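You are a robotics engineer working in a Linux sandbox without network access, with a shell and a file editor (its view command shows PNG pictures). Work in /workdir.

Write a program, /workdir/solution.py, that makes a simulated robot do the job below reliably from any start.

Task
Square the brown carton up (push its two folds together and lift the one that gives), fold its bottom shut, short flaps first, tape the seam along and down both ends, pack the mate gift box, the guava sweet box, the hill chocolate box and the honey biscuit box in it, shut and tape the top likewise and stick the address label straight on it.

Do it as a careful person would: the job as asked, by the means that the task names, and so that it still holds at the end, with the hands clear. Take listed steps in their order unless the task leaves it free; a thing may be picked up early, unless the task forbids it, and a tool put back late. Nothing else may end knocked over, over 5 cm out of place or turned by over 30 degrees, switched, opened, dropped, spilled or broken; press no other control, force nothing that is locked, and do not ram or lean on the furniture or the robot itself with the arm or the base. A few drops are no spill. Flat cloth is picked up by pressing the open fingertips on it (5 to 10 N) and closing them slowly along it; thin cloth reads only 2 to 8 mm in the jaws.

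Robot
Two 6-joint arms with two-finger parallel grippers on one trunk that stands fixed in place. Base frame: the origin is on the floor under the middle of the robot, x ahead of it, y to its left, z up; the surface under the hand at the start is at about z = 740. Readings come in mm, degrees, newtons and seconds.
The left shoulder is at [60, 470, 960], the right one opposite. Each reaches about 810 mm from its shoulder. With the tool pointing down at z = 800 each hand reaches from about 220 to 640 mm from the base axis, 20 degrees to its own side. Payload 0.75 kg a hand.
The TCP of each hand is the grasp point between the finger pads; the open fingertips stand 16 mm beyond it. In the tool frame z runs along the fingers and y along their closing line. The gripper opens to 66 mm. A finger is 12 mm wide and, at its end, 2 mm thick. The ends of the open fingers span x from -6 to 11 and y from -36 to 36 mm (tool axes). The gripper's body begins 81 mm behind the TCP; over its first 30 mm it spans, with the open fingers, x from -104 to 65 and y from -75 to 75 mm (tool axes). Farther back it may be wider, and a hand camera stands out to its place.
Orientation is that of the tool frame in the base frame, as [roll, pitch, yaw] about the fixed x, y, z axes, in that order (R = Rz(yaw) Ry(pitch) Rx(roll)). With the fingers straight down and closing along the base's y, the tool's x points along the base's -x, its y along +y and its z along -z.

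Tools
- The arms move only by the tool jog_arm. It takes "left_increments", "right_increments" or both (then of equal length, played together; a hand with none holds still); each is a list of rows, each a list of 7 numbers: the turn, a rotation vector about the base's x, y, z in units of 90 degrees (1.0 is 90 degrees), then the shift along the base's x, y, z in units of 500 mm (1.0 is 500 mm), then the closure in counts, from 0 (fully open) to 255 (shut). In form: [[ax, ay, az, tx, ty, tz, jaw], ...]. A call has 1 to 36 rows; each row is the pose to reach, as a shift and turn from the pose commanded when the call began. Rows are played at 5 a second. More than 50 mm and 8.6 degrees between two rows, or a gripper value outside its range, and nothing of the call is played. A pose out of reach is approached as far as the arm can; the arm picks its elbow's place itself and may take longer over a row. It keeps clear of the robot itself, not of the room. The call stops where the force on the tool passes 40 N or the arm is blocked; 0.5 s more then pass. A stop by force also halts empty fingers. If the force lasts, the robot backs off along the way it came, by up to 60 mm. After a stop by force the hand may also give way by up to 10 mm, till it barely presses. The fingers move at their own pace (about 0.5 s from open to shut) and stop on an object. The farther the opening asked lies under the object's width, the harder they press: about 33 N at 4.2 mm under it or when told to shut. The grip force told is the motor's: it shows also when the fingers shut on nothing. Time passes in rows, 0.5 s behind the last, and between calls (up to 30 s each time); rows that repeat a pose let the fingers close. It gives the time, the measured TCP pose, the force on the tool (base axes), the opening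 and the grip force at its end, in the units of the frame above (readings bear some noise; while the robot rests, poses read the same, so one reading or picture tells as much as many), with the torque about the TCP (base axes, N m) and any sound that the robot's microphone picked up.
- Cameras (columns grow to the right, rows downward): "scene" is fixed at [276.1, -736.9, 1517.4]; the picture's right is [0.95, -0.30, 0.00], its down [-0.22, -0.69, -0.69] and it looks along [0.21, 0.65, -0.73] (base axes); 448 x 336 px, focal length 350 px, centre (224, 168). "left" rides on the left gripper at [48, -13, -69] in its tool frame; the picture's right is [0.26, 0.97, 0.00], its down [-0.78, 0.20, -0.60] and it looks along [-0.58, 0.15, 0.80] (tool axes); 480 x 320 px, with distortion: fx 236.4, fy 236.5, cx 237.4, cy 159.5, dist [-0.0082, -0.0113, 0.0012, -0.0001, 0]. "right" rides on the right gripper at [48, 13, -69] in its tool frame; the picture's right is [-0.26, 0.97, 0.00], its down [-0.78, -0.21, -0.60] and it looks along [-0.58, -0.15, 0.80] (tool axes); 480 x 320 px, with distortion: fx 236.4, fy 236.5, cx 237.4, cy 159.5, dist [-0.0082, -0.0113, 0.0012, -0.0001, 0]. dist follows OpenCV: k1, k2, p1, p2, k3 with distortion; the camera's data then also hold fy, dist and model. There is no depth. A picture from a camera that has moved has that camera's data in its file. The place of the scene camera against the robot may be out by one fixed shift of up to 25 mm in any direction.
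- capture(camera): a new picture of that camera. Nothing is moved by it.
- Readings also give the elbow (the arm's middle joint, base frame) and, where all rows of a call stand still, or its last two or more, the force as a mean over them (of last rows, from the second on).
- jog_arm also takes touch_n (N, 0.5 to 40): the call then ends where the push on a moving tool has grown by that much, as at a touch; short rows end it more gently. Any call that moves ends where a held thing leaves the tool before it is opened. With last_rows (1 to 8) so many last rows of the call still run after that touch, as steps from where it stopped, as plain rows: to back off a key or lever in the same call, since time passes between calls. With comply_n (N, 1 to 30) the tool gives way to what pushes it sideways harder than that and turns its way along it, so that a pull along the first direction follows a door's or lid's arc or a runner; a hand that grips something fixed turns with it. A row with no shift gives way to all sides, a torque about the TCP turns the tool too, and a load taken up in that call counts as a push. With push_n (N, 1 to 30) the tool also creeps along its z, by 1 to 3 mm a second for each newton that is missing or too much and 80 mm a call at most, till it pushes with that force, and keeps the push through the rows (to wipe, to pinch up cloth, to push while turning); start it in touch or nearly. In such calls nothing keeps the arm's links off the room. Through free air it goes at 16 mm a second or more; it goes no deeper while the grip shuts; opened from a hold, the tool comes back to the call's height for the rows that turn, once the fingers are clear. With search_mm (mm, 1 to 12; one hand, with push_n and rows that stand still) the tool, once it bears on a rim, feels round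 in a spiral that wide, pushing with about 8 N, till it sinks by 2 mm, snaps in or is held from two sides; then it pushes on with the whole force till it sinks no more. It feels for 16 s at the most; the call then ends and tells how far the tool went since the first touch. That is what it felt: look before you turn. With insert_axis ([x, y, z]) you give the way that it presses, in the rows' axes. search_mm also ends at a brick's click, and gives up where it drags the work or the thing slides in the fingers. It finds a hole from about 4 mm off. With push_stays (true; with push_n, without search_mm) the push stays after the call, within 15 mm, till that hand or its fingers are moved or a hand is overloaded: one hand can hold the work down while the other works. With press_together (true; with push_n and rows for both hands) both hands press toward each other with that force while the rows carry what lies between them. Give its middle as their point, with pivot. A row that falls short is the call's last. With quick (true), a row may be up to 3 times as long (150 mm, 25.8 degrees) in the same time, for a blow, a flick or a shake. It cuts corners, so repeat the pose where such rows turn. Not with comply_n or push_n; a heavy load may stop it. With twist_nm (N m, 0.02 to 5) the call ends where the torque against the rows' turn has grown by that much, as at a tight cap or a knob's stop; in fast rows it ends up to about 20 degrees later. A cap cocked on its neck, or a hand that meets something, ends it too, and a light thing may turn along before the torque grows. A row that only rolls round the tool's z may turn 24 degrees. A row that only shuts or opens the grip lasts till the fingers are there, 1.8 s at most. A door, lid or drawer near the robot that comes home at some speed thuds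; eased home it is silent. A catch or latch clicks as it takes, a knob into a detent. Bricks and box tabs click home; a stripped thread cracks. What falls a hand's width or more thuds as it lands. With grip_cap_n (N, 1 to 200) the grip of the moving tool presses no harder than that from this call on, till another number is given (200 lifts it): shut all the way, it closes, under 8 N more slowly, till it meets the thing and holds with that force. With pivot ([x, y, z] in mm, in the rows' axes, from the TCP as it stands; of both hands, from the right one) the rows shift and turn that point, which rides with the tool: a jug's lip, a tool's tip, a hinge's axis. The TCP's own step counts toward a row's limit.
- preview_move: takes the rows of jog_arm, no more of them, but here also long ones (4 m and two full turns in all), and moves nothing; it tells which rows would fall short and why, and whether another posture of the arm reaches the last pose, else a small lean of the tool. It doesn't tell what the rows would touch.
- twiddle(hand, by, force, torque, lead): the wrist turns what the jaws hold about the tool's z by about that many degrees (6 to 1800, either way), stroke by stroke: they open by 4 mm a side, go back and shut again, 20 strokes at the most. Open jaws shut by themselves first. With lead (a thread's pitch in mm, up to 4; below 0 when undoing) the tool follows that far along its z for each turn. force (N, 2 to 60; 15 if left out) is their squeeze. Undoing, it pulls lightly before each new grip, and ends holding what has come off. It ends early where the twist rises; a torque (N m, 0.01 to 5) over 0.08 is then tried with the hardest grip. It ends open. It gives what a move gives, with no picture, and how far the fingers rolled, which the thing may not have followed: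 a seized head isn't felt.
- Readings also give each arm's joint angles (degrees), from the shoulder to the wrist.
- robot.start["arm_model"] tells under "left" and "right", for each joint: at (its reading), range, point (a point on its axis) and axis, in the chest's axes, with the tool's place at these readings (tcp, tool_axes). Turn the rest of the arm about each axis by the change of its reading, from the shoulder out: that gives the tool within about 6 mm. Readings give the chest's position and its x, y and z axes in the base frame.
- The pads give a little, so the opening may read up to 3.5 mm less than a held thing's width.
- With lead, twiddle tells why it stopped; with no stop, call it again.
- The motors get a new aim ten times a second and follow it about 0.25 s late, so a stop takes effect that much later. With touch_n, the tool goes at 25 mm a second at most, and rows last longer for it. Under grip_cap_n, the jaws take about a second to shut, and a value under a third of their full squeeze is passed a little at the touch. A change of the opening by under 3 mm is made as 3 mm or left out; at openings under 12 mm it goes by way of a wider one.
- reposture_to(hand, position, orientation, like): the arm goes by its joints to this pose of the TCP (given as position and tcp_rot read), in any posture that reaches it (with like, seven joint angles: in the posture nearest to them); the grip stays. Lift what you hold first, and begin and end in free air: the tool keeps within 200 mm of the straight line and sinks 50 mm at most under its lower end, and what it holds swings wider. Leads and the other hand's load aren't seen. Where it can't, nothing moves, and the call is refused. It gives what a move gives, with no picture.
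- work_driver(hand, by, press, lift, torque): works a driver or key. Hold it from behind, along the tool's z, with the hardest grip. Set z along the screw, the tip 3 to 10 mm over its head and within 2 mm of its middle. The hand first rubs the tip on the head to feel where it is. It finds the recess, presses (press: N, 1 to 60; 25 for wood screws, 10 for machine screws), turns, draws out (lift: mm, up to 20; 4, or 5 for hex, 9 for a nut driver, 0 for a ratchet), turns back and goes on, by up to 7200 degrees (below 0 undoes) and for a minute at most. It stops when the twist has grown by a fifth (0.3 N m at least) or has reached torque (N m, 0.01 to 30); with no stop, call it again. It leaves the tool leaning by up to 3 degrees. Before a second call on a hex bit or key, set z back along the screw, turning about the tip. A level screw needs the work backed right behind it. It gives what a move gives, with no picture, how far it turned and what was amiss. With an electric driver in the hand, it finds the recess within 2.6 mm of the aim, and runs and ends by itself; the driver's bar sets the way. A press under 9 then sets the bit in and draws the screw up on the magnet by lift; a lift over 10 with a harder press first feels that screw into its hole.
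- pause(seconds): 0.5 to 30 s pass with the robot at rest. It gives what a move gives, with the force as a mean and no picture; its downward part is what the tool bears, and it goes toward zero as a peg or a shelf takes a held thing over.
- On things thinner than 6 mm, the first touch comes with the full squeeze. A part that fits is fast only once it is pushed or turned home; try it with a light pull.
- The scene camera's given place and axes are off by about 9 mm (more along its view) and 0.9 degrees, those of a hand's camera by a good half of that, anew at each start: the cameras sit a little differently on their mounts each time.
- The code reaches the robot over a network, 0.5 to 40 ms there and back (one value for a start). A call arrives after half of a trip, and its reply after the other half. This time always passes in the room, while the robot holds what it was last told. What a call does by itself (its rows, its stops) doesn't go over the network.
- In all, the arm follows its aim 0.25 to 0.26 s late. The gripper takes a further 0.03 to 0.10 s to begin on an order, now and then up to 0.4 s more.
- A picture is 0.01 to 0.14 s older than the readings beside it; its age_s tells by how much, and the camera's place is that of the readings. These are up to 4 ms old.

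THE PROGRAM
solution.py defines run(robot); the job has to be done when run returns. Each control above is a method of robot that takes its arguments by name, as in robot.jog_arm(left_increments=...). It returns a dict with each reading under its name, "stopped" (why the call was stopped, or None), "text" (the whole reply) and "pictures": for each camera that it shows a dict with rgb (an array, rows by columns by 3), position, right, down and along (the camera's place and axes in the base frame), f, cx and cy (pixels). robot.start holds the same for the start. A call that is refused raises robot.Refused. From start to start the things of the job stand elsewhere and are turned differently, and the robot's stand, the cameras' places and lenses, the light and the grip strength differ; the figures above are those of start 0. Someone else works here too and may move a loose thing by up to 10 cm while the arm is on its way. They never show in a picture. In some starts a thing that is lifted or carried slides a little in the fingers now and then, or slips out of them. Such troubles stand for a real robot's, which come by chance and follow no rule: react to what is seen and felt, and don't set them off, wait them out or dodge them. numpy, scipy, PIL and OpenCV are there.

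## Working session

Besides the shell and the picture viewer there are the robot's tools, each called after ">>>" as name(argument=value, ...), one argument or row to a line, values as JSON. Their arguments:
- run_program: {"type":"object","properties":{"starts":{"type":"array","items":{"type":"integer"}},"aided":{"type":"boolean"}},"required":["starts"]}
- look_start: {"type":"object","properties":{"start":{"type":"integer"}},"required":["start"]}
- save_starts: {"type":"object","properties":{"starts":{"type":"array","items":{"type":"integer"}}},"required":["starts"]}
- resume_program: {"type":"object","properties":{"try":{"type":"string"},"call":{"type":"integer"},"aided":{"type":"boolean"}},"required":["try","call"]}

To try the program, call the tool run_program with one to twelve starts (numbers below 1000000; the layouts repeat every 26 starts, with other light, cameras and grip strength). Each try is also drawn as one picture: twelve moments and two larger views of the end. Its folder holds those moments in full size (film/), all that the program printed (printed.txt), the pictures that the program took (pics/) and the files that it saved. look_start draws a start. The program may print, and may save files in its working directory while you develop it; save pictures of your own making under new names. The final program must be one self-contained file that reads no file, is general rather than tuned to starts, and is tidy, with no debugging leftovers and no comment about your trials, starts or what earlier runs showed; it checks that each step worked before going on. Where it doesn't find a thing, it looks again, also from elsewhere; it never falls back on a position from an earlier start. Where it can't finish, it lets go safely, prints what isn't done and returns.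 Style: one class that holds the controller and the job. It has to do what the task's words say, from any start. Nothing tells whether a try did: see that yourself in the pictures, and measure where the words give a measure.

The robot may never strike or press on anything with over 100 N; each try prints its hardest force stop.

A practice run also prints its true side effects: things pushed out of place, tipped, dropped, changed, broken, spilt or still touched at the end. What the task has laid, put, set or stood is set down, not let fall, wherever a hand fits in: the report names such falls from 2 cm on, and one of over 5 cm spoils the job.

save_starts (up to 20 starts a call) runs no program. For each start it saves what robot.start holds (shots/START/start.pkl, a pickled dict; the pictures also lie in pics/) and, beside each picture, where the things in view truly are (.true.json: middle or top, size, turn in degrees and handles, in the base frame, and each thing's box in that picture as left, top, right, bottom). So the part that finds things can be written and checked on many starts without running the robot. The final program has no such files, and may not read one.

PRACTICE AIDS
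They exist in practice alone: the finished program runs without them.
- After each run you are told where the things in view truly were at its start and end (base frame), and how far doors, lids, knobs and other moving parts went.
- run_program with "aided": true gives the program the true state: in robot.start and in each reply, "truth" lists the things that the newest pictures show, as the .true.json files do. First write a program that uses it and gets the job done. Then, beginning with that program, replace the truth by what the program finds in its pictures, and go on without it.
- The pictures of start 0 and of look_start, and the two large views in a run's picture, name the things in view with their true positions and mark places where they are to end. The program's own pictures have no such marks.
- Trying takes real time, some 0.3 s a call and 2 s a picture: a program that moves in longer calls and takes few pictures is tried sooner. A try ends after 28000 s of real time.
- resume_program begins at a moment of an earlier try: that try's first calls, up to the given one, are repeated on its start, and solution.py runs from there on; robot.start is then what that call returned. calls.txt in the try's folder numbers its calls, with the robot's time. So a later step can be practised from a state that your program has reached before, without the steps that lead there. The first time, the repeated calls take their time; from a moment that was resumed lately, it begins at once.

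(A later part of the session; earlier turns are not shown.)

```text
truly, at the start (base frame, mm): brown carton middle [324.0, -202.0, 742.0], turned -82.0 degrees; mate gift box middle [280.0, 26.0, 760.0], turned -13.0 degrees; brown carton inside top [280.0, -208.0, 828.0], turned -82.0 degrees; guava sweet box middle [253.0, 120.0, 757.0], turned -9.0 degrees; hill chocolate box middle [419.0, 57.0, 753.0], turned -17.0 degrees; honey biscuit box middle [412.0, 209.0, 760.0], turned -40.0 degrees; address label middle [551.0, 63.0, 815.0], turned -118.0 degrees; brown carton left wall middle [319.0, -167.0, 749.0], turned to 2.0 degrees (shut 90.0, open 0.0); brown carton left bottom flap middle [230.0, -180.0, 749.0], turned to 0.0 degrees (shut 90.0, open 0.0); brown carton left top flap middle [408.0, -155.0, 749.0], turned to 0.0 degrees (shut 90.0, open 0.0); brown carton front bottom flap middle [231.0, -215.0, 742.0], turned to 0.0 degrees (shut 90.0, open 0.0); brown carton front top flap middle [417.0, -189.0, 742.0], turned to 0.0 degrees (shut 90.0, open 0.0); label feeder middle [574.0, 51.0, 777.0], turned -118.0 degrees; brown carton back wall middle [348.0, -370.0, 752.0], turned to 178.0 degrees (shut 90.0, open 0.0); brown carton back bottom flap middle [255.0, -384.0, 752.0], turned to 0.0 degrees (shut 90.0, open 0.0); brown carton back top flap middle [441.0, -357.0, 752.0], turned to 0.0 degrees (shut 90.0, open 0.0)
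truly, at the end (base frame, mm): brown carton middle [410.0, -5.0, 792.0], turned -20.0 degrees; address label middle [401.0, -38.0, 845.0], turned -111.0 degrees; brown carton back top flap middle [371.0, -129.0, 843.0], turned to 90.2 degrees (shut 90.0, open 0.0); brown carton back wall middle [356.0, -170.0, 792.0], turned to 91.9 degrees (shut 90.0, open 0.0); brown carton front top flap middle [395.0, -45.0, 843.0], turned to 90.3 degrees (shut 90.0, open 0.0); brown carton right top flap middle [456.0, -115.0, 839.0], turned to 90.0 degrees (shut 90.0, open 0.0); brown carton left top flap middle [309.0, -59.0, 839.0], turned to 90.0 degrees (shut 90.0, open 0.0); brown carton left wall middle [268.0, -46.0, 792.0], turned to 88.1 degrees (shut 90.0, open 0.0); brown carton right wall middle [497.0, -129.0, 792.0], turned to 88.1 degrees (shut 90.0, open 0.0); red tape gun middle [453.0, -549.0, 769.0], turned 20.0 degrees
truly, parts that move: brown carton left wall turns from 90 (shut) to 0 (open) degrees: 2 at the start, 2 to 135 on the way, 88.1 at the end; brown carton left bottom flap turns from 90 (shut) to 0 (open) degrees: 0 at the start, -0.1 to 99.4 on the way, 89.7 at the end; brown carton left top flap turns from 90 (shut) to 0 (open) degrees: 0 at the start, -1.1 to 101.5 on the way, 90 at the end; brown carton front bottom flap turns from 90 (shut) to 0 (open) degrees: 0 at the start, -6.7 to 90.3 on the way, 90.1 at the end; brown carton front top flap turns from 90 (shut) to 0 (open) degrees: 0 at the start, -0.3 to 90.3 on the way, 90.3 at the end; brown carton back wall turns from 90 (shut) to 0 (open) degrees: 178 at the start, 45 to 178 on the way, 91.9 at the end; brown carton back bottom flap turns from 90 (shut) to 0 (open) degrees: 0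 at the start, -5.9 to 90.3 on the way, 90 at the end; brown carton back top flap turns from 90 (shut) to 0 (open) degrees: 0 at the start, -9.6 to 90.3 on the way, 90.2 at the end
The carton is packed, taped and labelled.

start 75: the program ran to its end; ended at 608 s after 371 calls; force stops 0; side effects: none; picture: runs/119_start75/film.png
truly, at the start (base frame, mm): mate gift box middle [299.0, 113.0, 760.0], turned 177.0 degrees; brown carton inside top [242.0, -75.0, 828.0], turned -85.0 degrees; guava sweet box middle [255.0, 266.0, 757.0], turned 22.0 degrees; hill chocolate box middle [423.0, 95.0, 753.0], turned -1.0 degrees; honey biscuit box middle [455.0, 224.0, 760.0], turned -26.0 degrees; address label middle [614.0, 117.0, 815.0], turned -106.0 degrees; brown carton left top flap middle [373.0, -29.0, 749.0], turned to 0.0 degrees (shut 90.0, open 0.0); brown carton left wall middle [283.0, -36.0, 749.0], turned to 2.0 degrees (shut 90.0, open 0.0); brown carton front top flap middle [380.0, -63.0, 742.0], turned to 0.0 degrees (shut 90.0, open 0.0); brown carton left bottom flap middle [194.0, -44.0, 749.0], turned to 0.0 degrees (shut 90.0, open 0.0); brown carton back top flap middle [394.0, -233.0, 752.0], turned to 0.0 degrees (shut 90.0, open 0.0); brown carton back wall middle [300.0, -240.0, 752.0], turned to 178.0 degrees (shut 90.0, open 0.0); brown carton back bottom flap middle [207.0, -248.0, 752.0], turned to 0.0 degrees (shut 90.0, open 0.0); label feeder middle [639.0, 110.0, 777.0], turned -106.0 degrees
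truly, at the end (base frame, mm): brown carton middle [431.0, -16.0, 792.0], turned -24.0 degrees; address label middle [424.0, -51.0, 845.0], turned -114.0 degrees; brown carton back top flap middle [383.0, -137.0, 843.0], turned to 90.2 degrees (shut 90.0, open 0.0); brown carton back wall middle [365.0, -177.0, 792.0], turned to 92.2 degrees (shut 90.0, open 0.0); brown carton right top flap middle [469.0, -130.0, 839.0], turned to 90.0 degrees (shut 90.0, open 0.0); brown carton left top flap middle [327.0, -63.0, 839.0], turned to 90.0 degrees (shut 90.0, open 0.0); brown carton front top flap middle [413.0, -55.0, 843.0], turned to 90.3 degrees (shut 90.0, open 0.0); red tape gun middle [442.0, -520.0, 769.0], turned 4.0 degrees; brown carton left wall middle [287.0, -46.0, 792.0], turned to 87.8 degrees (shut 90.0, open 0.0); brown carton right wall middle [509.0, -146.0, 792.0], turned to 87.8 degrees (shut 90.0, open 0.0)
truly, parts that move: brown carton left top flap turns from 90 (shut) to 0 (open) degrees: 0 at the start, 0 to 101.5 on the way, 90 at the end; brown carton left wall turns from 90 (shut) to 0 (open) degrees: 2 at the start, 2 to 135 on the way, 87.8 at the end; brown carton front top flap turns from 90 (shut) to 0 (open) degrees: 0 at the start, -0.6 to 90.3 on the way, 90.3 at the end; brown carton left bottom flap turns from 90 (shut) to 0 (open) degrees: 0 at the start, -0.8 to 104.4 on the way, 89.7 at the end; brown carton back top flap turns from 90 (shut) to 0 (open) degrees: 0 at the start, -1.5 to 90.3 on the way, 90.2 at the end; brown carton back wall turns from 90 (shut) to 0 (open) degrees: 178 at the start, 45 to 178 on the way, 92.2 at the end; brown carton back bottom flap turns from 90 (shut) to 0 (open) degrees: 0 at the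 start, -3.7 to 90.3 on the way, 90 at the end; brown carton front bottom flap turns from 90 (shut) to 0 (open) degrees: 0 at the start, -3.9 to 90.1 on the way, 89.9 at the end
The carton is packed, taped and labelled.

start 76: the program ran to its end; ended at 532 s after 329 calls; force stops 0; side effects: none; picture: runs/119_start76/film.png
truly, at the start (base frame, mm): mate gift box middle [271.0, 113.0, 760.0], turned 0.0 degrees; brown carton inside top [290.0, -104.0, 828.0], turned -87.0 degrees; guava sweet box middle [335.0, 355.0, 757.0], turned -62.0 degrees; hill chocolate box middle [397.0, 147.0, 753.0], turned -112.0 degrees; honey biscuit box middle [459.0, 270.0, 760.0], turned 76.0 degrees; address label middle [607.0, 130.0, 815.0], turned -91.0 degrees; brown carton left bottom flap middle [243.0, -71.0, 749.0], turned to 0.0 degrees (shut 90.0, open 0.0); brown carton left wall middle [333.0, -67.0, 749.0], turned to 2.0 degrees (shut 90.0, open 0.0); brown carton front bottom flap middle [241.0, -106.0, 742.0], turned to 0.0 degrees (shut 90.0, open 0.0); brown carton left top flap middle [423.0, -62.0, 749.0], turned to 0.0 degrees (shut 90.0, open 0.0); label feeder middle [633.0, 129.0, 777.0], turned -91.0 degrees; brown carton front top flap middle [429.0, -97.0, 742.0], turned to 0.0 degrees (shut 90.0, open 0.0); brown carton back bottom flap middle [250.0, -276.0, 752.0], turned to 0.0 degrees (shut 90.0, open 0.0); brown carton back wall middle [343.0, -271.0, 752.0], turned to 178.0 degrees (shut 90.0, open 0.0); brown carton back top flap middle [437.0, -267.0, 752.0], turned to 0.0 degrees (shut 90.0, open 0.0)
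truly, at the end (base frame, mm): brown carton middle [398.0, -1.0, 792.0], turned -19.0 degrees; address label middle [389.0, -27.0, 845.0], turned -109.0 degrees; brown carton back top flap middle [361.0, -126.0, 843.0], turned to 90.2 degrees (shut 90.0, open 0.0); brown carton back wall middle [347.0, -167.0, 792.0], turned to 92.2 degrees (shut 90.0, open 0.0); brown carton front top flap middle [384.0, -42.0, 843.0], turned to 90.2 degrees (shut 90.0, open 0.0); brown carton right top flap middle [446.0, -112.0, 839.0], turned to 90.0 degrees (shut 90.0, open 0.0); brown carton left top flap middle [299.0, -57.0, 839.0], turned to 90.0 degrees (shut 90.0, open 0.0); brown carton left wall middle [258.0, -44.0, 792.0], turned to 87.8 degrees (shut 90.0, open 0.0); brown carton right wall middle [488.0, -125.0, 792.0], turned to 87.8 degrees (shut 90.0, open 0.0); red tape gun middle [496.0, -530.0, 769.0], turned 3.0 degrees
truly, parts that move: brown carton left bottom flap turns from 90 (shut) to 0 (open) degrees: 0 at the start, 0 to 99.2 on the way, 89.7 at the end; brown carton left wall turns from 90 (shut) to 0 (open) degrees: 2 at the start, 2 to 135 on the way, 87.8 at the end; brown carton front bottom flap turns from 90 (shut) to 0 (open) degrees: 0 at the start, -5.3 to 90.3 on the way, 90.1 at the end; brown carton left top flap turns from 90 (shut) to 0 (open) degrees: 0 at the start, -0.4 to 101.5 on the way, 90 at the end; brown carton front top flap turns from 90 (shut) to 0 (open) degrees: 0 at the start, 0 to 90.3 on the way, 90.2 at the end; brown carton back bottom flap turns from 90 (shut) to 0 (open) degrees: 0 at the start, -5.1 to 90.3 on the way, 90 at the end; brown carton back wall turns from 90 (shut) to 0 (open) degrees: 178 at the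 start, 45 to 178 on the way, 92.2 at the end; brown carton back top flap turns from 90 (shut) to 0 (open) degrees: 0 at the start, -1 to 90.3 on the way, 90.2 at the end
The carton is packed, taped and labelled.

start 77: the program ran to its end; ended at 579 s after 358 calls; force stops 0; side effects: none; picture: runs/119_start77/film.png
truly, at the start (base frame, mm): brown carton middle [339.0, -183.0, 742.0], turned -90.0 degrees; mate gift box middle [279.0, 33.0, 760.0], turned -12.0 degrees; brown carton inside top [294.0, -183.0, 828.0], turned -90.0 degrees; guava sweet box middle [408.0, 66.0, 757.0], turned 112.0 degrees; hill chocolate box middle [534.0, -31.0, 753.0], turned 22.0 degrees; honey biscuit box middle [425.0, 214.0, 760.0], turned 172.0 degrees; address label middle [538.0, 149.0, 815.0], turned -76.0 degrees; brown carton left wall middle [339.0, -148.0, 749.0], turned to 2.0 degrees (shut 90.0, open 0.0); brown carton front top flap middle [433.0, -182.0, 742.0], turned to 0.0 degrees (shut 90.0, open 0.0); brown carton left top flap middle [429.0, -147.0, 749.0], turned to 0.0 degrees (shut 90.0, open 0.0); brown carton back wall middle [340.0, -353.0, 752.0], turned to 178.0 degrees (shut 90.0, open 0.0); brown carton left bottom flap middle [249.0, -148.0, 749.0], turned to 0.0 degrees (shut 90.0, open 0.0); brown carton front bottom flap middle [245.0, -184.0, 742.0], turned to 0.0 degrees (shut 90.0, open 0.0); brown carton back top flap middle [434.0, -352.0, 752.0], turned to 0.0 degrees (shut 90.0, open 0.0); brown carton back bottom flap middle [247.0, -353.0, 752.0], turned to 0.0 degrees (shut 90.0, open 0.0); label feeder middle [564.0, 156.0, 777.0], turned -76.0 degrees
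truly, at the end (base frame, mm): brown carton middle [414.0, 2.0, 792.0], turned -19.0 degrees; address label middle [401.0, -28.0, 845.0], turned -111.0 degrees; brown carton back top flap middle [377.0, -123.0, 843.0], turned to 90.2 degrees (shut 90.0, open 0.0); brown carton back wall middle [364.0, -164.0, 792.0], turned to 92.1 degrees (shut 90.0, open 0.0); brown carton front top flap middle [400.0, -39.0, 843.0], turned to 90.2 degrees (shut 90.0, open 0.0); brown carton left top flap middle [315.0, -54.0, 839.0], turned to 89.9 degrees (shut 90.0, open 0.0); brown carton right top flap middle [463.0, -108.0, 839.0], turned to 89.9 degrees (shut 90.0, open 0.0); brown carton left wall middle [273.0, -42.0, 792.0], turned to 87.9 degrees (shut 90.0, open 0.0); label feeder middle [564.0, 155.0, 777.0], turned -75.0 degrees; brown carton right wall middle [504.0, -121.0, 792.0], turned to 87.9 degrees (shut 90.0, open 0.0)
truly, parts that move: brown carton left wall turns from 90 (shut) to 0 (open) degrees: 2 at the start, 2 to 135 on the way, 87.9 at the end; brown carton front top flap turns from 90 (shut) to 0 (open) degrees: 0 at the start, -0.2 to 90.2 on the way, 90.2 at the end; brown carton left top flap turns from 90 (shut) to 0 (open) degrees: 0 at the start, 0 to 101.9 on the way, 89.9 at the end; brown carton back wall turns from 90 (shut) to 0 (open) degrees: 178 at the start, 45 to 178 on the way, 92.1 at the end; brown carton left bottom flap turns from 90 (shut) to 0 (open) degrees: 0 at the start, 0 to 99.7 on the way, 89.7 at the end; brown carton front bottom flap turns from 90 (shut) to 0 (open) degrees: 0 at the start, -4.7 to 90.3 on the way, 90 at the end; brown carton back top flap turns from 90 (shut) to 0 (open) degrees: 0 at the start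, -0.3 to 90.3 on the way, 90.2 at the end; brown carton back bottom flap turns from 90 (shut) to 0 (open) degrees: 0 at the start, -4.7 to 90.3 on the way, 90 at the end
The carton is packed, taped and labelled.

start 78: the program ran to its end; ended at 539 s after 323 calls; force stops 0; side effects: none; picture: runs/119_start78/film.png
truly, at the start (base frame, mm): brown carton middle [420.0, -165.0, 742.0], turned -90.0 degrees; mate gift box middle [330.0, 25.0, 760.0], turned 0.0 degrees; brown carton inside top [375.0, -165.0, 828.0], turned -90.0 degrees; guava sweet box middle [326.0, 167.0, 757.0], turned 131.0 degrees; hill chocolate box middle [481.0, 93.0, 753.0], turned -162.0 degrees; honey biscuit box middle [497.0, 194.0, 760.0], turned -89.0 degrees; address label middle [590.0, 80.0, 815.0], turned -90.0 degrees; brown carton left wall middle [420.0, -130.0, 749.0], turned to 2.0 degrees (shut 90.0, open 0.0); brown carton left bottom flap middle [330.0, -130.0, 749.0], turned to 0.0 degrees (shut 90.0, open 0.0); brown carton front bottom flap middle [326.0, -165.0, 742.0], turned to 0.0 degrees (shut 90.0, open 0.0); brown carton left top flap middle [510.0, -130.0, 749.0], turned to 0.0 degrees (shut 90.0, open 0.0); brown carton front top flap middle [514.0, -165.0, 742.0], turned to 0.0 degrees (shut 90.0, open 0.0); brown carton back wall middle [420.0, -335.0, 752.0], turned to 178.0 degrees (shut 90.0, open 0.0); brown carton back bottom flap middle [326.0, -335.0, 752.0], turned to 0.0 degrees (shut 90.0, open 0.0); brown carton back top flap middle [514.0, -335.0, 752.0], turned to 0.0 degrees (shut 90.0, open 0.0); brown carton right wall middle [420.0, -370.0, 745.0], turned to 2.0 degrees (shut 90.0, open 0.0)
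truly, at the end (base frame, mm): brown carton middle [411.0, -9.0, 792.0], turned -19.0 degrees; address label middle [401.0, -45.0, 845.0], turned -108.0 degrees; brown carton back top flap middle [375.0, -135.0, 843.0], turned to 90.2 degrees (shut 90.0, open 0.0); brown carton back wall middle [361.0, -176.0, 792.0], turned to 92.2 degrees (shut 90.0, open 0.0); brown carton front top flap middle [397.0, -50.0, 843.0], turned to 90.2 degrees (shut 90.0, open 0.0); brown carton right top flap middle [460.0, -119.0, 839.0], turned to 89.9 degrees (shut 90.0, open 0.0); brown carton left top flap middle [312.0, -66.0, 839.0], turned to 89.9 degrees (shut 90.0, open 0.0); brown carton left wall middle [271.0, -53.0, 792.0], turned to 87.8 degrees (shut 90.0, open 0.0); brown carton right wall middle [502.0, -131.0, 792.0], turned to 87.8 degrees (shut 90.0, open 0.0)
truly, parts that move: brown carton left wall turns from 90 (shut) to 0 (open) degrees: 2 at the start, 2 to 135 on the way, 87.8 at the end; brown carton left bottom flap turns from 90 (shut) to 0 (open) degrees: 0 at the start, 0 to 99 on the way, 89.7 at the end; brown carton front bottom flap turns from 90 (shut) to 0 (open) degrees: 0 at the start, -3 to 90.3 on the way, 90 at the end; brown carton left top flap turns from 90 (shut) to 0 (open) degrees: 0 at the start, -0.7 to 101.7 on the way, 89.9 at the end; brown carton front top flap turns from 90 (shut) to 0 (open) degrees: 0 at the start, -1 to 90.2 on the way, 90.2 at the end; brown carton back wall turns from 90 (shut) to 0 (open) degrees: 178 at the start, 45 to 178 on the way, 92.2 at the end; brown carton back bottom flap turns from 90 (shut) to 0 (open) degrees: 0 at the start, -3 to 90.3 on the way, 90 at the end; brown carton back top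 flap turns from 90 (shut) to 0 (open) degrees: 0 at the start, -8.9 to 90.3 on the way, 90.2 at the end
The carton is packed, taped and labelled.

start 79: the program ran to its end; ended at 699 s after 437 calls; force stops 0; side effects: none; picture: runs/119_start79/film.png
truly, at the start (base frame, mm): brown carton middle [329.0, -183.0, 742.0], turned -99.0 degrees; mate gift box middle [477.0, 21.0, 760.0], turned -14.0 degrees; brown carton inside top [284.0, -176.0, 828.0], turned -99.0 degrees; guava sweet box middle [274.0, 159.0, 757.0], turned 28.0 degrees; hill chocolate box middle [513.0, 188.0, 753.0], turned 13.0 degrees; honey biscuit box middle [391.0, 173.0, 760.0], turned -62.0 degrees; address label middle [603.0, 21.0, 815.0], turned -103.0 degrees; brown carton left wall middle [334.0, -148.0, 749.0], turned to 2.0 degrees (shut 90.0, open 0.0); brown carton left top flap middle [423.0, -162.0, 749.0], turned to 0.0 degrees (shut 90.0, open 0.0); brown carton front top flap middle [421.0, -197.0, 742.0], turned to 0.0 degrees (shut 90.0, open 0.0); brown carton left bottom flap middle [245.0, -134.0, 749.0], turned to 0.0 degrees (shut 90.0, open 0.0); brown carton front bottom flap middle [236.0, -168.0, 742.0], turned to 0.0 degrees (shut 90.0, open 0.0); brown carton back wall middle [303.0, -351.0, 752.0], turned to 178.0 degrees (shut 90.0, open 0.0); brown carton back top flap middle [396.0, -365.0, 752.0], turned to 0.0 degrees (shut 90.0, open 0.0); brown carton right wall middle [298.0, -386.0, 745.0], turned to 2.0 degrees (shut 90.0, open 0.0); brown carton back bottom flap middle [210.0, -336.0, 752.0], turned to 0.0 degrees (shut 90.0, open 0.0)
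truly, at the end (base frame, mm): brown carton middle [420.0, -5.0, 792.0], turned -24.0 degrees; address label middle [407.0, -41.0, 845.0], turned -115.0 degrees; brown carton back top flap middle [373.0, -127.0, 843.0], turned to 89.7 degrees (shut 90.0, open 0.0); brown carton back wall middle [355.0, -167.0, 792.0], turned to 92.2 degrees (shut 90.0, open 0.0); brown carton front top flap middle [402.0, -45.0, 843.0], turned to 90.0 degrees (shut 90.0, open 0.0); brown carton right top flap middle [459.0, -119.0, 839.0], turned to 89.7 degrees (shut 90.0, open 0.0); brown carton left top flap middle [316.0, -53.0, 839.0], turned to 89.7 degrees (shut 90.0, open 0.0); brown carton left wall middle [276.0, -37.0, 792.0], turned to 87.8 degrees (shut 90.0, open 0.0); brown carton right wall middle [499.0, -135.0, 792.0], turned to 87.8 degrees (shut 90.0, open 0.0)
truly, parts that move: brown carton left wall turns from 90 (shut) to 0 (open) degrees: 2 at the start, 2 to 135 on the way, 87.8 at the end; brown carton left top flap turns from 90 (shut) to 0 (open) degrees: 0 at the start, 0 to 99 on the way, 89.7 at the end; brown carton front top flap turns from 90 (shut) to 0 (open) degrees: 0 at the start, -0.6 to 90 on the way, 90 at the end; brown carton left bottom flap turns from 90 (shut) to 0 (open) degrees: 0 at the start, -0.3 to 104.9 on the way, 89.7 at the end; brown carton front bottom flap turns from 90 (shut) to 0 (open) degrees: 0 at the start, -6 to 90.1 on the way, 90 at the end; brown carton back wall turns from 90 (shut) to 0 (open) degrees: 178 at the start, 45 to 178 on the way, 92.2 at the end; brown carton back top flap turns from 90 (shut) to 0 (open) degrees: 0 at the start, -1 to 89.7 on the way, 89.7 at the end; brown carton right wall turns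 from 90 (shut) to 0 (open) degrees: 2 at the start, 2 to 135 on the way, 87.8 at the end
The carton is packed, taped and labelled.

start 80: the program ran to its end; ended at 575 s after 361 calls; force stops 0; side effects: none; picture: runs/119_start80/film.png
truly, at the start (base frame, mm): brown carton middle [363.0, -205.0, 742.0], turned -58.0 degrees; mate gift box middle [314.0, 30.0, 760.0], turned -4.0 degrees; brown carton inside top [326.0, -229.0, 828.0], turned -58.0 degrees; guava sweet box middle [356.0, 133.0, 757.0], turned -132.0 degrees; hill chocolate box middle [485.0, 151.0, 753.0], turned 78.0 degrees; honey biscuit box middle [498.0, -6.0, 760.0], turned 7.0 degrees; address label middle [615.0, -40.0, 815.0], turned -74.0 degrees; brown carton left wall middle [345.0, -175.0, 749.0], turned to 2.0 degrees (shut 90.0, open 0.0); brown carton front bottom flap middle [284.0, -255.0, 742.0], turned to 0.0 degrees (shut 90.0, open 0.0); brown carton left bottom flap middle [269.0, -223.0, 749.0], turned to 0.0 degrees (shut 90.0, open 0.0); brown carton back wall middle [454.0, -349.0, 752.0], turned to 178.0 degrees (shut 90.0, open 0.0); brown carton back bottom flap middle [374.0, -399.0, 752.0], turned to 0.0 degrees (shut 90.0, open 0.0); brown carton left top flap middle [421.0, -127.0, 749.0], turned to 0.0 degrees (shut 90.0, open 0.0); brown carton front top flap middle [443.0, -155.0, 742.0], turned to 0.0 degrees (shut 90.0, open 0.0); brown carton right wall middle [473.0, -379.0, 745.0], turned to 2.0 degrees (shut 90.0, open 0.0); brown carton right bottom flap middle [396.0, -426.0, 745.0], turned to -0.0 degrees (shut 90.0, open 0.0)
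truly, at the end (base frame, mm): brown carton middle [422.0, -10.0, 792.0], turned -21.0 degrees; address label middle [402.0, -44.0, 845.0], turned -110.0 degrees; brown carton back top flap middle [381.0, -134.0, 843.0], turned to 90.2 degrees (shut 90.0, open 0.0); brown carton back wall middle [366.0, -174.0, 792.0], turned to 92.2 degrees (shut 90.0, open 0.0); brown carton right top flap middle [467.0, -121.0, 839.0], turned to 89.9 degrees (shut 90.0, open 0.0); brown carton front top flap middle [407.0, -50.0, 843.0], turned to 90.2 degrees (shut 90.0, open 0.0); brown carton left top flap middle [321.0, -62.0, 839.0], turned to 89.9 degrees (shut 90.0, open 0.0); brown carton left wall middle [280.0, -48.0, 792.0], turned to 87.8 degrees (shut 90.0, open 0.0); brown carton right wall middle [508.0, -136.0, 792.0], turned to 87.8 degrees (shut 90.0, open 0.0)
truly, parts that move: brown carton left wall turns from 90 (shut) to 0 (open) degrees: 2 at the start, 2 to 135 on the way, 87.8 at the end; brown carton front bottom flap turns from 90 (shut) to 0 (open) degrees: 0 at the start, -3.7 to 90.1 on the way, 90 at the end; brown carton left bottom flap turns from 90 (shut) to 0 (open) degrees: 0 at the start, 0 to 102.9 on the way, 89.7 at the end; brown carton back wall turns from 90 (shut) to 0 (open) degrees: 178 at the start, 45 to 178 on the way, 92.2 at the end; brown carton back bottom flap turns from 90 (shut) to 0 (open) degrees: 0 at the start, -3.5 to 90.1 on the way, 90 at the end; brown carton left top flap turns from 90 (shut) to 0 (open) degrees: 0 at the start, -1.6 to 101.3 on the way, 89.9 at the end; brown carton front top flap turns from 90 (shut) to 0 (open) degrees: 0 at the start, -0.5 to 90.3 on the way, 90.2 at the end; brown carton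 right wall turns from 90 (shut) to 0 (open) degrees: 2 at the start, 2 to 135 on the way, 87.8 at the end
The carton is packed, taped and labelled.

start 81: the program ran to its end; ended at 564 s after 354 calls; force stops 0; side effects: none; picture: runs/119_start81/film.png
truly, at the start (base frame, mm): brown carton middle [476.0, -255.0, 742.0], turned -83.0 degrees; mate gift box middle [324.0, -43.0, 760.0], turned 25.0 degrees; brown carton inside top [431.0, -261.0, 828.0], turned -83.0 degrees; guava sweet box middle [347.0, 118.0, 757.0], turned 129.0 degrees; hill chocolate box middle [494.0, -44.0, 753.0], turned 0.0 degrees; honey biscuit box middle [519.0, 78.0, 760.0], turned -84.0 degrees; address label middle [623.0, -37.0, 815.0], turned -87.0 degrees; brown carton left bottom flap middle [382.0, -232.0, 749.0], turned to 0.0 degrees (shut 90.0, open 0.0); brown carton front bottom flap middle [383.0, -267.0, 742.0], turned to 0.0 degrees (shut 90.0, open 0.0); brown carton left wall middle [471.0, -221.0, 749.0], turned to 2.0 degrees (shut 90.0, open 0.0); brown carton back bottom flap middle [404.0, -436.0, 752.0], turned to 0.0 degrees (shut 90.0, open 0.0); brown carton left top flap middle [560.0, -209.0, 749.0], turned to 0.0 degrees (shut 90.0, open 0.0); brown carton front top flap middle [569.0, -243.0, 742.0], turned to 0.0 degrees (shut 90.0, open 0.0); brown carton back wall middle [497.0, -424.0, 752.0], turned to 178.0 degrees (shut 90.0, open 0.0); label feeder middle [649.0, -36.0, 777.0], turned -87.0 degrees; brown carton back top flap middle [590.0, -412.0, 752.0], turned to 0.0 degrees (shut 90.0, open 0.0)
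truly, at the end (base frame, mm): brown carton middle [419.0, 1.0, 792.0], turned -21.0 degrees; address label middle [406.0, -36.0, 845.0], turned -112.0 degrees; brown carton back top flap middle [378.0, -123.0, 843.0], turned to 90.2 degrees (shut 90.0, open 0.0); brown carton back wall middle [362.0, -163.0, 792.0], turned to 92.2 degrees (shut 90.0, open 0.0); brown carton front top flap middle [403.0, -39.0, 843.0], turned to 90.3 degrees (shut 90.0, open 0.0); brown carton left top flap middle [317.0, -51.0, 839.0], turned to 90.0 degrees (shut 90.0, open 0.0); brown carton right top flap middle [463.0, -110.0, 839.0], turned to 90.0 degrees (shut 90.0, open 0.0); brown carton left wall middle [277.0, -37.0, 792.0], turned to 87.8 degrees (shut 90.0, open 0.0); brown carton right wall middle [504.0, -125.0, 792.0], turned to 87.8 degrees (shut 90.0, open 0.0)
truly, parts that move: brown carton left bottom flap turns from 90 (shut) to 0 (open) degrees: 0 at the start, -0.4 to 108.7 on the way, 89.7 at the end; brown carton front bottom flap turns from 90 (shut) to 0 (open) degrees: 0 at the start, -3.2 to 90.3 on the way, 90 at the end; brown carton left wall turns from 90 (shut) to 0 (open) degrees: 2 at the start, 2 to 135 on the way, 87.8 at the end; brown carton back bottom flap turns from 90 (shut) to 0 (open) degrees: 0 at the start, -3.1 to 90.3 on the way, 90 at the end; brown carton left top flap turns from 90 (shut) to 0 (open) degrees: 0 at the start, 0 to 101.6 on the way, 90 at the end; brown carton front top flap turns from 90 (shut) to 0 (open) degrees: 0 at the start, -0.9 to 90.3 on the way, 90.3 at the end; brown carton back wall turns from 90 (shut) to 0 (open) degrees: 178 at the start, 45 to 178 on the way, 92.2 at the end; brown carton back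 top flap turns from 90 (shut) to 0 (open) degrees: 0 at the start, -1.1 to 90.3 on the way, 90.2 at the end
The carton is packed, taped and labelled.

start 82: the program ran to its end; ended at 666 s after 392 calls; force stops 0; side effects: none; picture: runs/119_start82/film.png
truly, at the start (base frame, mm): brown carton middle [336.0, -195.0, 742.0], turned -101.0 degrees; mate gift box middle [294.0, 31.0, 760.0], turned 0.0 degrees; brown carton inside top [292.0, -187.0, 828.0], turned -101.0 degrees; guava sweet box middle [277.0, 142.0, 757.0], turned -92.0 degrees; hill chocolate box middle [454.0, 35.0, 753.0], turned 64.0 degrees; honey biscuit box middle [406.0, 173.0, 760.0], turned -2.0 degrees; address label middle [565.0, 43.0, 815.0], turned -102.0 degrees; brown carton left wall middle [342.0, -161.0, 749.0], turned to 2.0 degrees (shut 90.0, open 0.0); brown carton left top flap middle [431.0, -179.0, 749.0], turned to 0.0 degrees (shut 90.0, open 0.0); brown carton front top flap middle [428.0, -214.0, 742.0], turned to 0.0 degrees (shut 90.0, open 0.0); brown carton left bottom flap middle [254.0, -143.0, 749.0], turned to 0.0 degrees (shut 90.0, open 0.0); brown carton front bottom flap middle [244.0, -177.0, 742.0], turned to 0.0 degrees (shut 90.0, open 0.0); brown carton back wall middle [302.0, -362.0, 752.0], turned to 178.0 degrees (shut 90.0, open 0.0); brown carton back top flap middle [394.0, -380.0, 752.0], turned to 0.0 degrees (shut 90.0, open 0.0); leaflet middle [649.0, -263.0, 873.0], turned -92.0 degrees; brown carton back bottom flap middle [210.0, -344.0, 752.0], turned to 0.0 degrees (shut 90.0, open 0.0)
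truly, at the end (base frame, mm): brown carton middle [408.0, 2.0, 792.0], turned -21.0 degrees; address label middle [398.0, -37.0, 845.0], turned -113.0 degrees; brown carton back top flap middle [368.0, -122.0, 843.0], turned to 90.2 degrees (shut 90.0, open 0.0); brown carton back wall middle [352.0, -162.0, 792.0], turned to 92.1 degrees (shut 90.0, open 0.0); brown carton front top flap middle [393.0, -38.0, 843.0], turned to 90.1 degrees (shut 90.0, open 0.0); brown carton right top flap middle [453.0, -109.0, 839.0], turned to 89.9 degrees (shut 90.0, open 0.0); brown carton left top flap middle [307.0, -51.0, 839.0], turned to 89.9 degrees (shut 90.0, open 0.0); brown carton left wall middle [266.0, -37.0, 792.0], turned to 87.9 degrees (shut 90.0, open 0.0); brown carton right wall middle [494.0, -123.0, 792.0], turned to 87.9 degrees (shut 90.0, open 0.0); leaflet middle [660.0, -263.0, 873.0], turned -94.0 degrees
truly, parts that move: brown carton left wall turns from 90 (shut) to 0 (open) degrees: 2 at the start, 2 to 135 on the way, 87.9 at the end; brown carton left top flap turns from 90 (shut) to 0 (open) degrees: 0 at the start, 0 to 101 on the way, 89.9 at the end; brown carton front top flap turns from 90 (shut) to 0 (open) degrees: 0 at the start, -0.4 to 90.1 on the way, 90.1 at the end; brown carton left bottom flap turns from 90 (shut) to 0 (open) degrees: 0 at the start, -0.1 to 99.9 on the way, 89.7 at the end; brown carton front bottom flap turns from 90 (shut) to 0 (open) degrees: 0 at the start, -4.5 to 90.3 on the way, 90 at the end; brown carton back wall turns from 90 (shut) to 0 (open) degrees: 178 at the start, 45 to 178 on the way, 92.1 at the end; brown carton back top flap turns from 90 (shut) to 0 (open) degrees: 0 at the start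, 0 to 90.3 on the way, 90.2 at the end; brown carton back bottom flap turns from 90 (shut) to 0 (open) degrees: 0 at the start, -4.5 to 90.3 on the way, 90 at the end
The carton is packed, taped and labelled.
```

```bash
cd /workdir; cmp solution.py job.py && echo same; ls runs/119_start71 ; ls runs/119_start71/film | tr '\n' ' '; ls runs/119_start71/pics | grep png | tr '\n' ' ' | cut -c1-1500; cat runs/119_start71/pics/$(ls runs/119_start71/pics | grep json | tail -1)
```

```text
same
calls.txt
film
film.png
pics
printed.txt
solution.py
00_0s.png 01_27s.png 02_62s.png 03_85s.png 04_109s.png 05_140s.png 06_201s.png 07_256s.png 08_321s.png 09_396s.png 10_550s.png 11_628s.png 000_left.png 000_right.png 000_scene.png 002_left.png 003_right.png 005_left.png 006_right.png 009_left.png 010_right.png 012_left.png 013_right.png 015_left.png 016_right.png 019_left.png 030_left.png 042_left.png 052_left.png 054_left.png 056_left.png 059_left.png 068_left.png 070_left.png 081_left.png 094_left.png 095_right.png 105_left.png 106_right.png 108_left.png 109_right.png 130_left.png 131_right.png 143_left.png 144_right.png 171_left.png 172_right.png 175_right.png 184_left.png 194_left.png 209_left.png 218_left.png 219_right.png 253_left.png 254_right.png 256_left.png 268_left.png 281_left.png 294_left.png 307_left.png 308_right.png 332_left.png 333_right.png 336_right.png 345_left.png 355_left.png 370_left.png 375_left.png 376_right.png 378_right.png 380_right.png 394_right.png 408_left.png 409_right.png 411_left.png 422_right.png 436_left.png 437_right.png 
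{"position": [302.8, -393.8, 1180.9], "right": [-0.6003, 0.6506, 0.4652], "down": [0.7172, 0.1804, 0.6731], "along": [0.3541, 0.7376, -0.5749], "f": 236.4, "cx": 237.4, "cy": 159.5, "fy": 236.5, "dist": [-0.0082, -0.0113, 0.0012, -0.0001, 0], "model": "radial", "age_s": 0.032}
```

View /workdir/runs/119_start71/film.png

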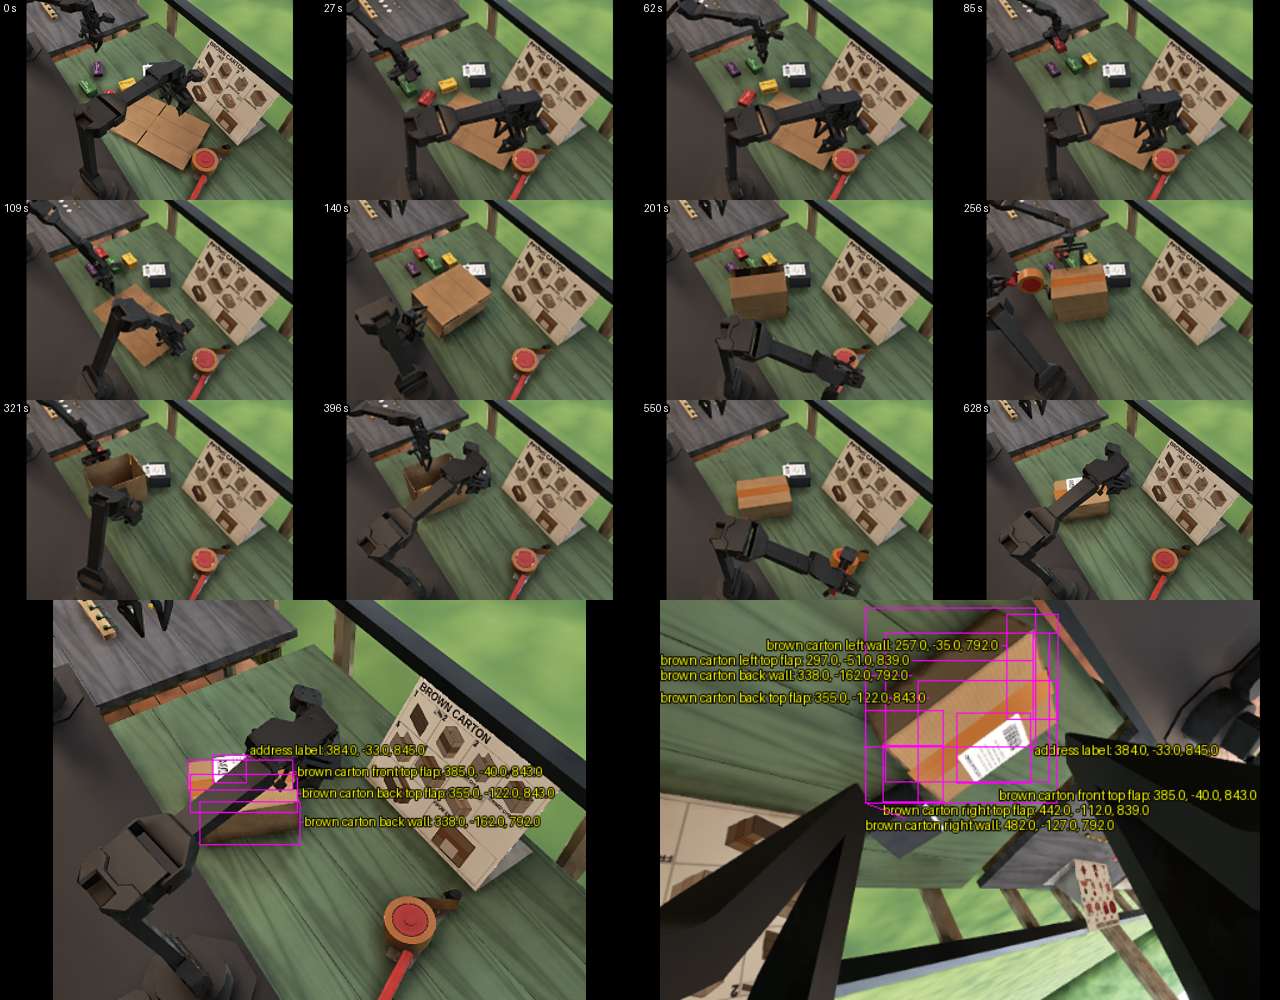

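```bash
cd /workdir; cmp solution.py job_119.py && echo same; wc -l solution.py; cat vw.py; for s in $(seq 71 82); do d=runs/119_start$s; echo "== $s $(wc -l < $d/calls.txt) calls; pics: $(ls $d/pics/*.png | wc -l)"; cat $d/printed.txt | head -5; done
```

```text
same
1930 solution.py
import sys,cv2,numpy as np,glob
# usage: vw.py run cols scale name1 name2 ...   (names ending with ~ are turned by 180)
def main(run,cols,scale,names,out='view/a.png'):
    import os
    if os.path.exists(out): os.remove(out)
    R=glob.glob('/workdir/runs/%03d_%s'%(int(run.split('_')[0]),'start'+run.split('_')[1] if '_' in run else '*'))[0]+'/'
    fs=[]
    for n in names:
        fl=n.endswith('~'); n=n.rstrip('~')
        fs+=[(f,fl) for f in sorted(glob.glob(R+n+'.png'))]
    ims=[]
    for f,fl in fs:
        i=cv2.imread(f)
        if fl: i=np.ascontiguousarray(i[::-1,::-1])
        i=cv2.resize(i,None,fx=scale,fy=scale,interpolation=cv2.INTER_CUBIC if scale>1 else cv2.INTER_AREA)
        cv2.putText(i,f.split('/')[-1][:-4],(3,14),cv2.FONT_HERSHEY_SIMPLEX,0.5,(0,255,255),1); ims.append(i)
    h=max(i.shape[0] for i in ims); w=max(i.shape[1] for i in ims)
    M=np.zeros(((len(ims)+cols-1)//cols*h,cols*w,3),np.uint8)
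    for k,i in enumerate(ims):
        r,c=divmod(k,cols); M[r*h:r*h+i.shape[0],c*w:c*w+i.shape[1]]=i
    cv2.imwrite(out,M)
if __name__=='__main__': main(sys.argv[1],int(sys.argv[2]),float(sys.argv[3]),sys.argv[4:])
== 71 389 calls; pics: 66
The carton is packed, taped and labelled.
== 72 335 calls; pics: 57
The carton is packed, taped and labelled.
== 73 348 calls; pics: 60
The carton is packed, taped and labelled.
== 74 344 calls; pics: 58
The carton is packed, taped and labelled.
== 75 371 calls; pics: 65
The carton is packed, taped and labelled.
== 76 329 calls; pics: 56
The carton is packed, taped and labelled.
== 77 358 calls; pics: 60
The carton is packed, taped and labelled.
== 78 323 calls; pics: 54
The carton is packed, taped and labelled.
== 79 437 calls; pics: 73
The carton is packed, taped and labelled.
== 80 361 calls; pics: 63
The carton is packed, taped and labelled.
== 81 354 calls; pics: 60
The carton is packed, taped and labelled.
== 82 392 calls; pics: 65
The carton is packed, taped and labelled.
```

```bash
cd /workdir; head -30 runs/119_start71/calls.txt; ls runs/119_start71; ls runs/119_start71/film
```

```text
1 1.4 s jog_arm
2 1.4 s capture
3 1.5 s capture
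4 3.3 s jog_arm
5 3.3 s capture
6 3.4 s capture
7 6.1 s jog_arm
8 6.1 s capture
9 6.2 s capture
10 8.6 s jog_arm
11 8.6 s capture
12 8.7 s capture
13 10.1 s jog_arm
14 10.1 s capture
15 10.2 s capture
16 15.4 s jog_arm
17 15.4 s capture
18 16.6 s jog_arm
19 17.3 s jog_arm
20 18.4 s jog_arm
21 20.0 s jog_arm
22 21.3 s jog_arm
23 22.6 s jog_arm
24 23.5 s jog_arm
25 24.7 s jog_arm
26 25.9 s jog_arm
27 25.9 s capture
28 27.1 s jog_arm
29 27.9 s jog_arm
30 29.0 s jog_arm
calls.txt
film
film.png
pics
printed.txt
solution.py
00_0s.png
01_27s.png
02_62s.png
03_85s.png
04_109s.png
05_140s.png
06_201s.png
07_256s.png
08_321s.png
09_396s.png
10_550s.png
11_628s.png
```

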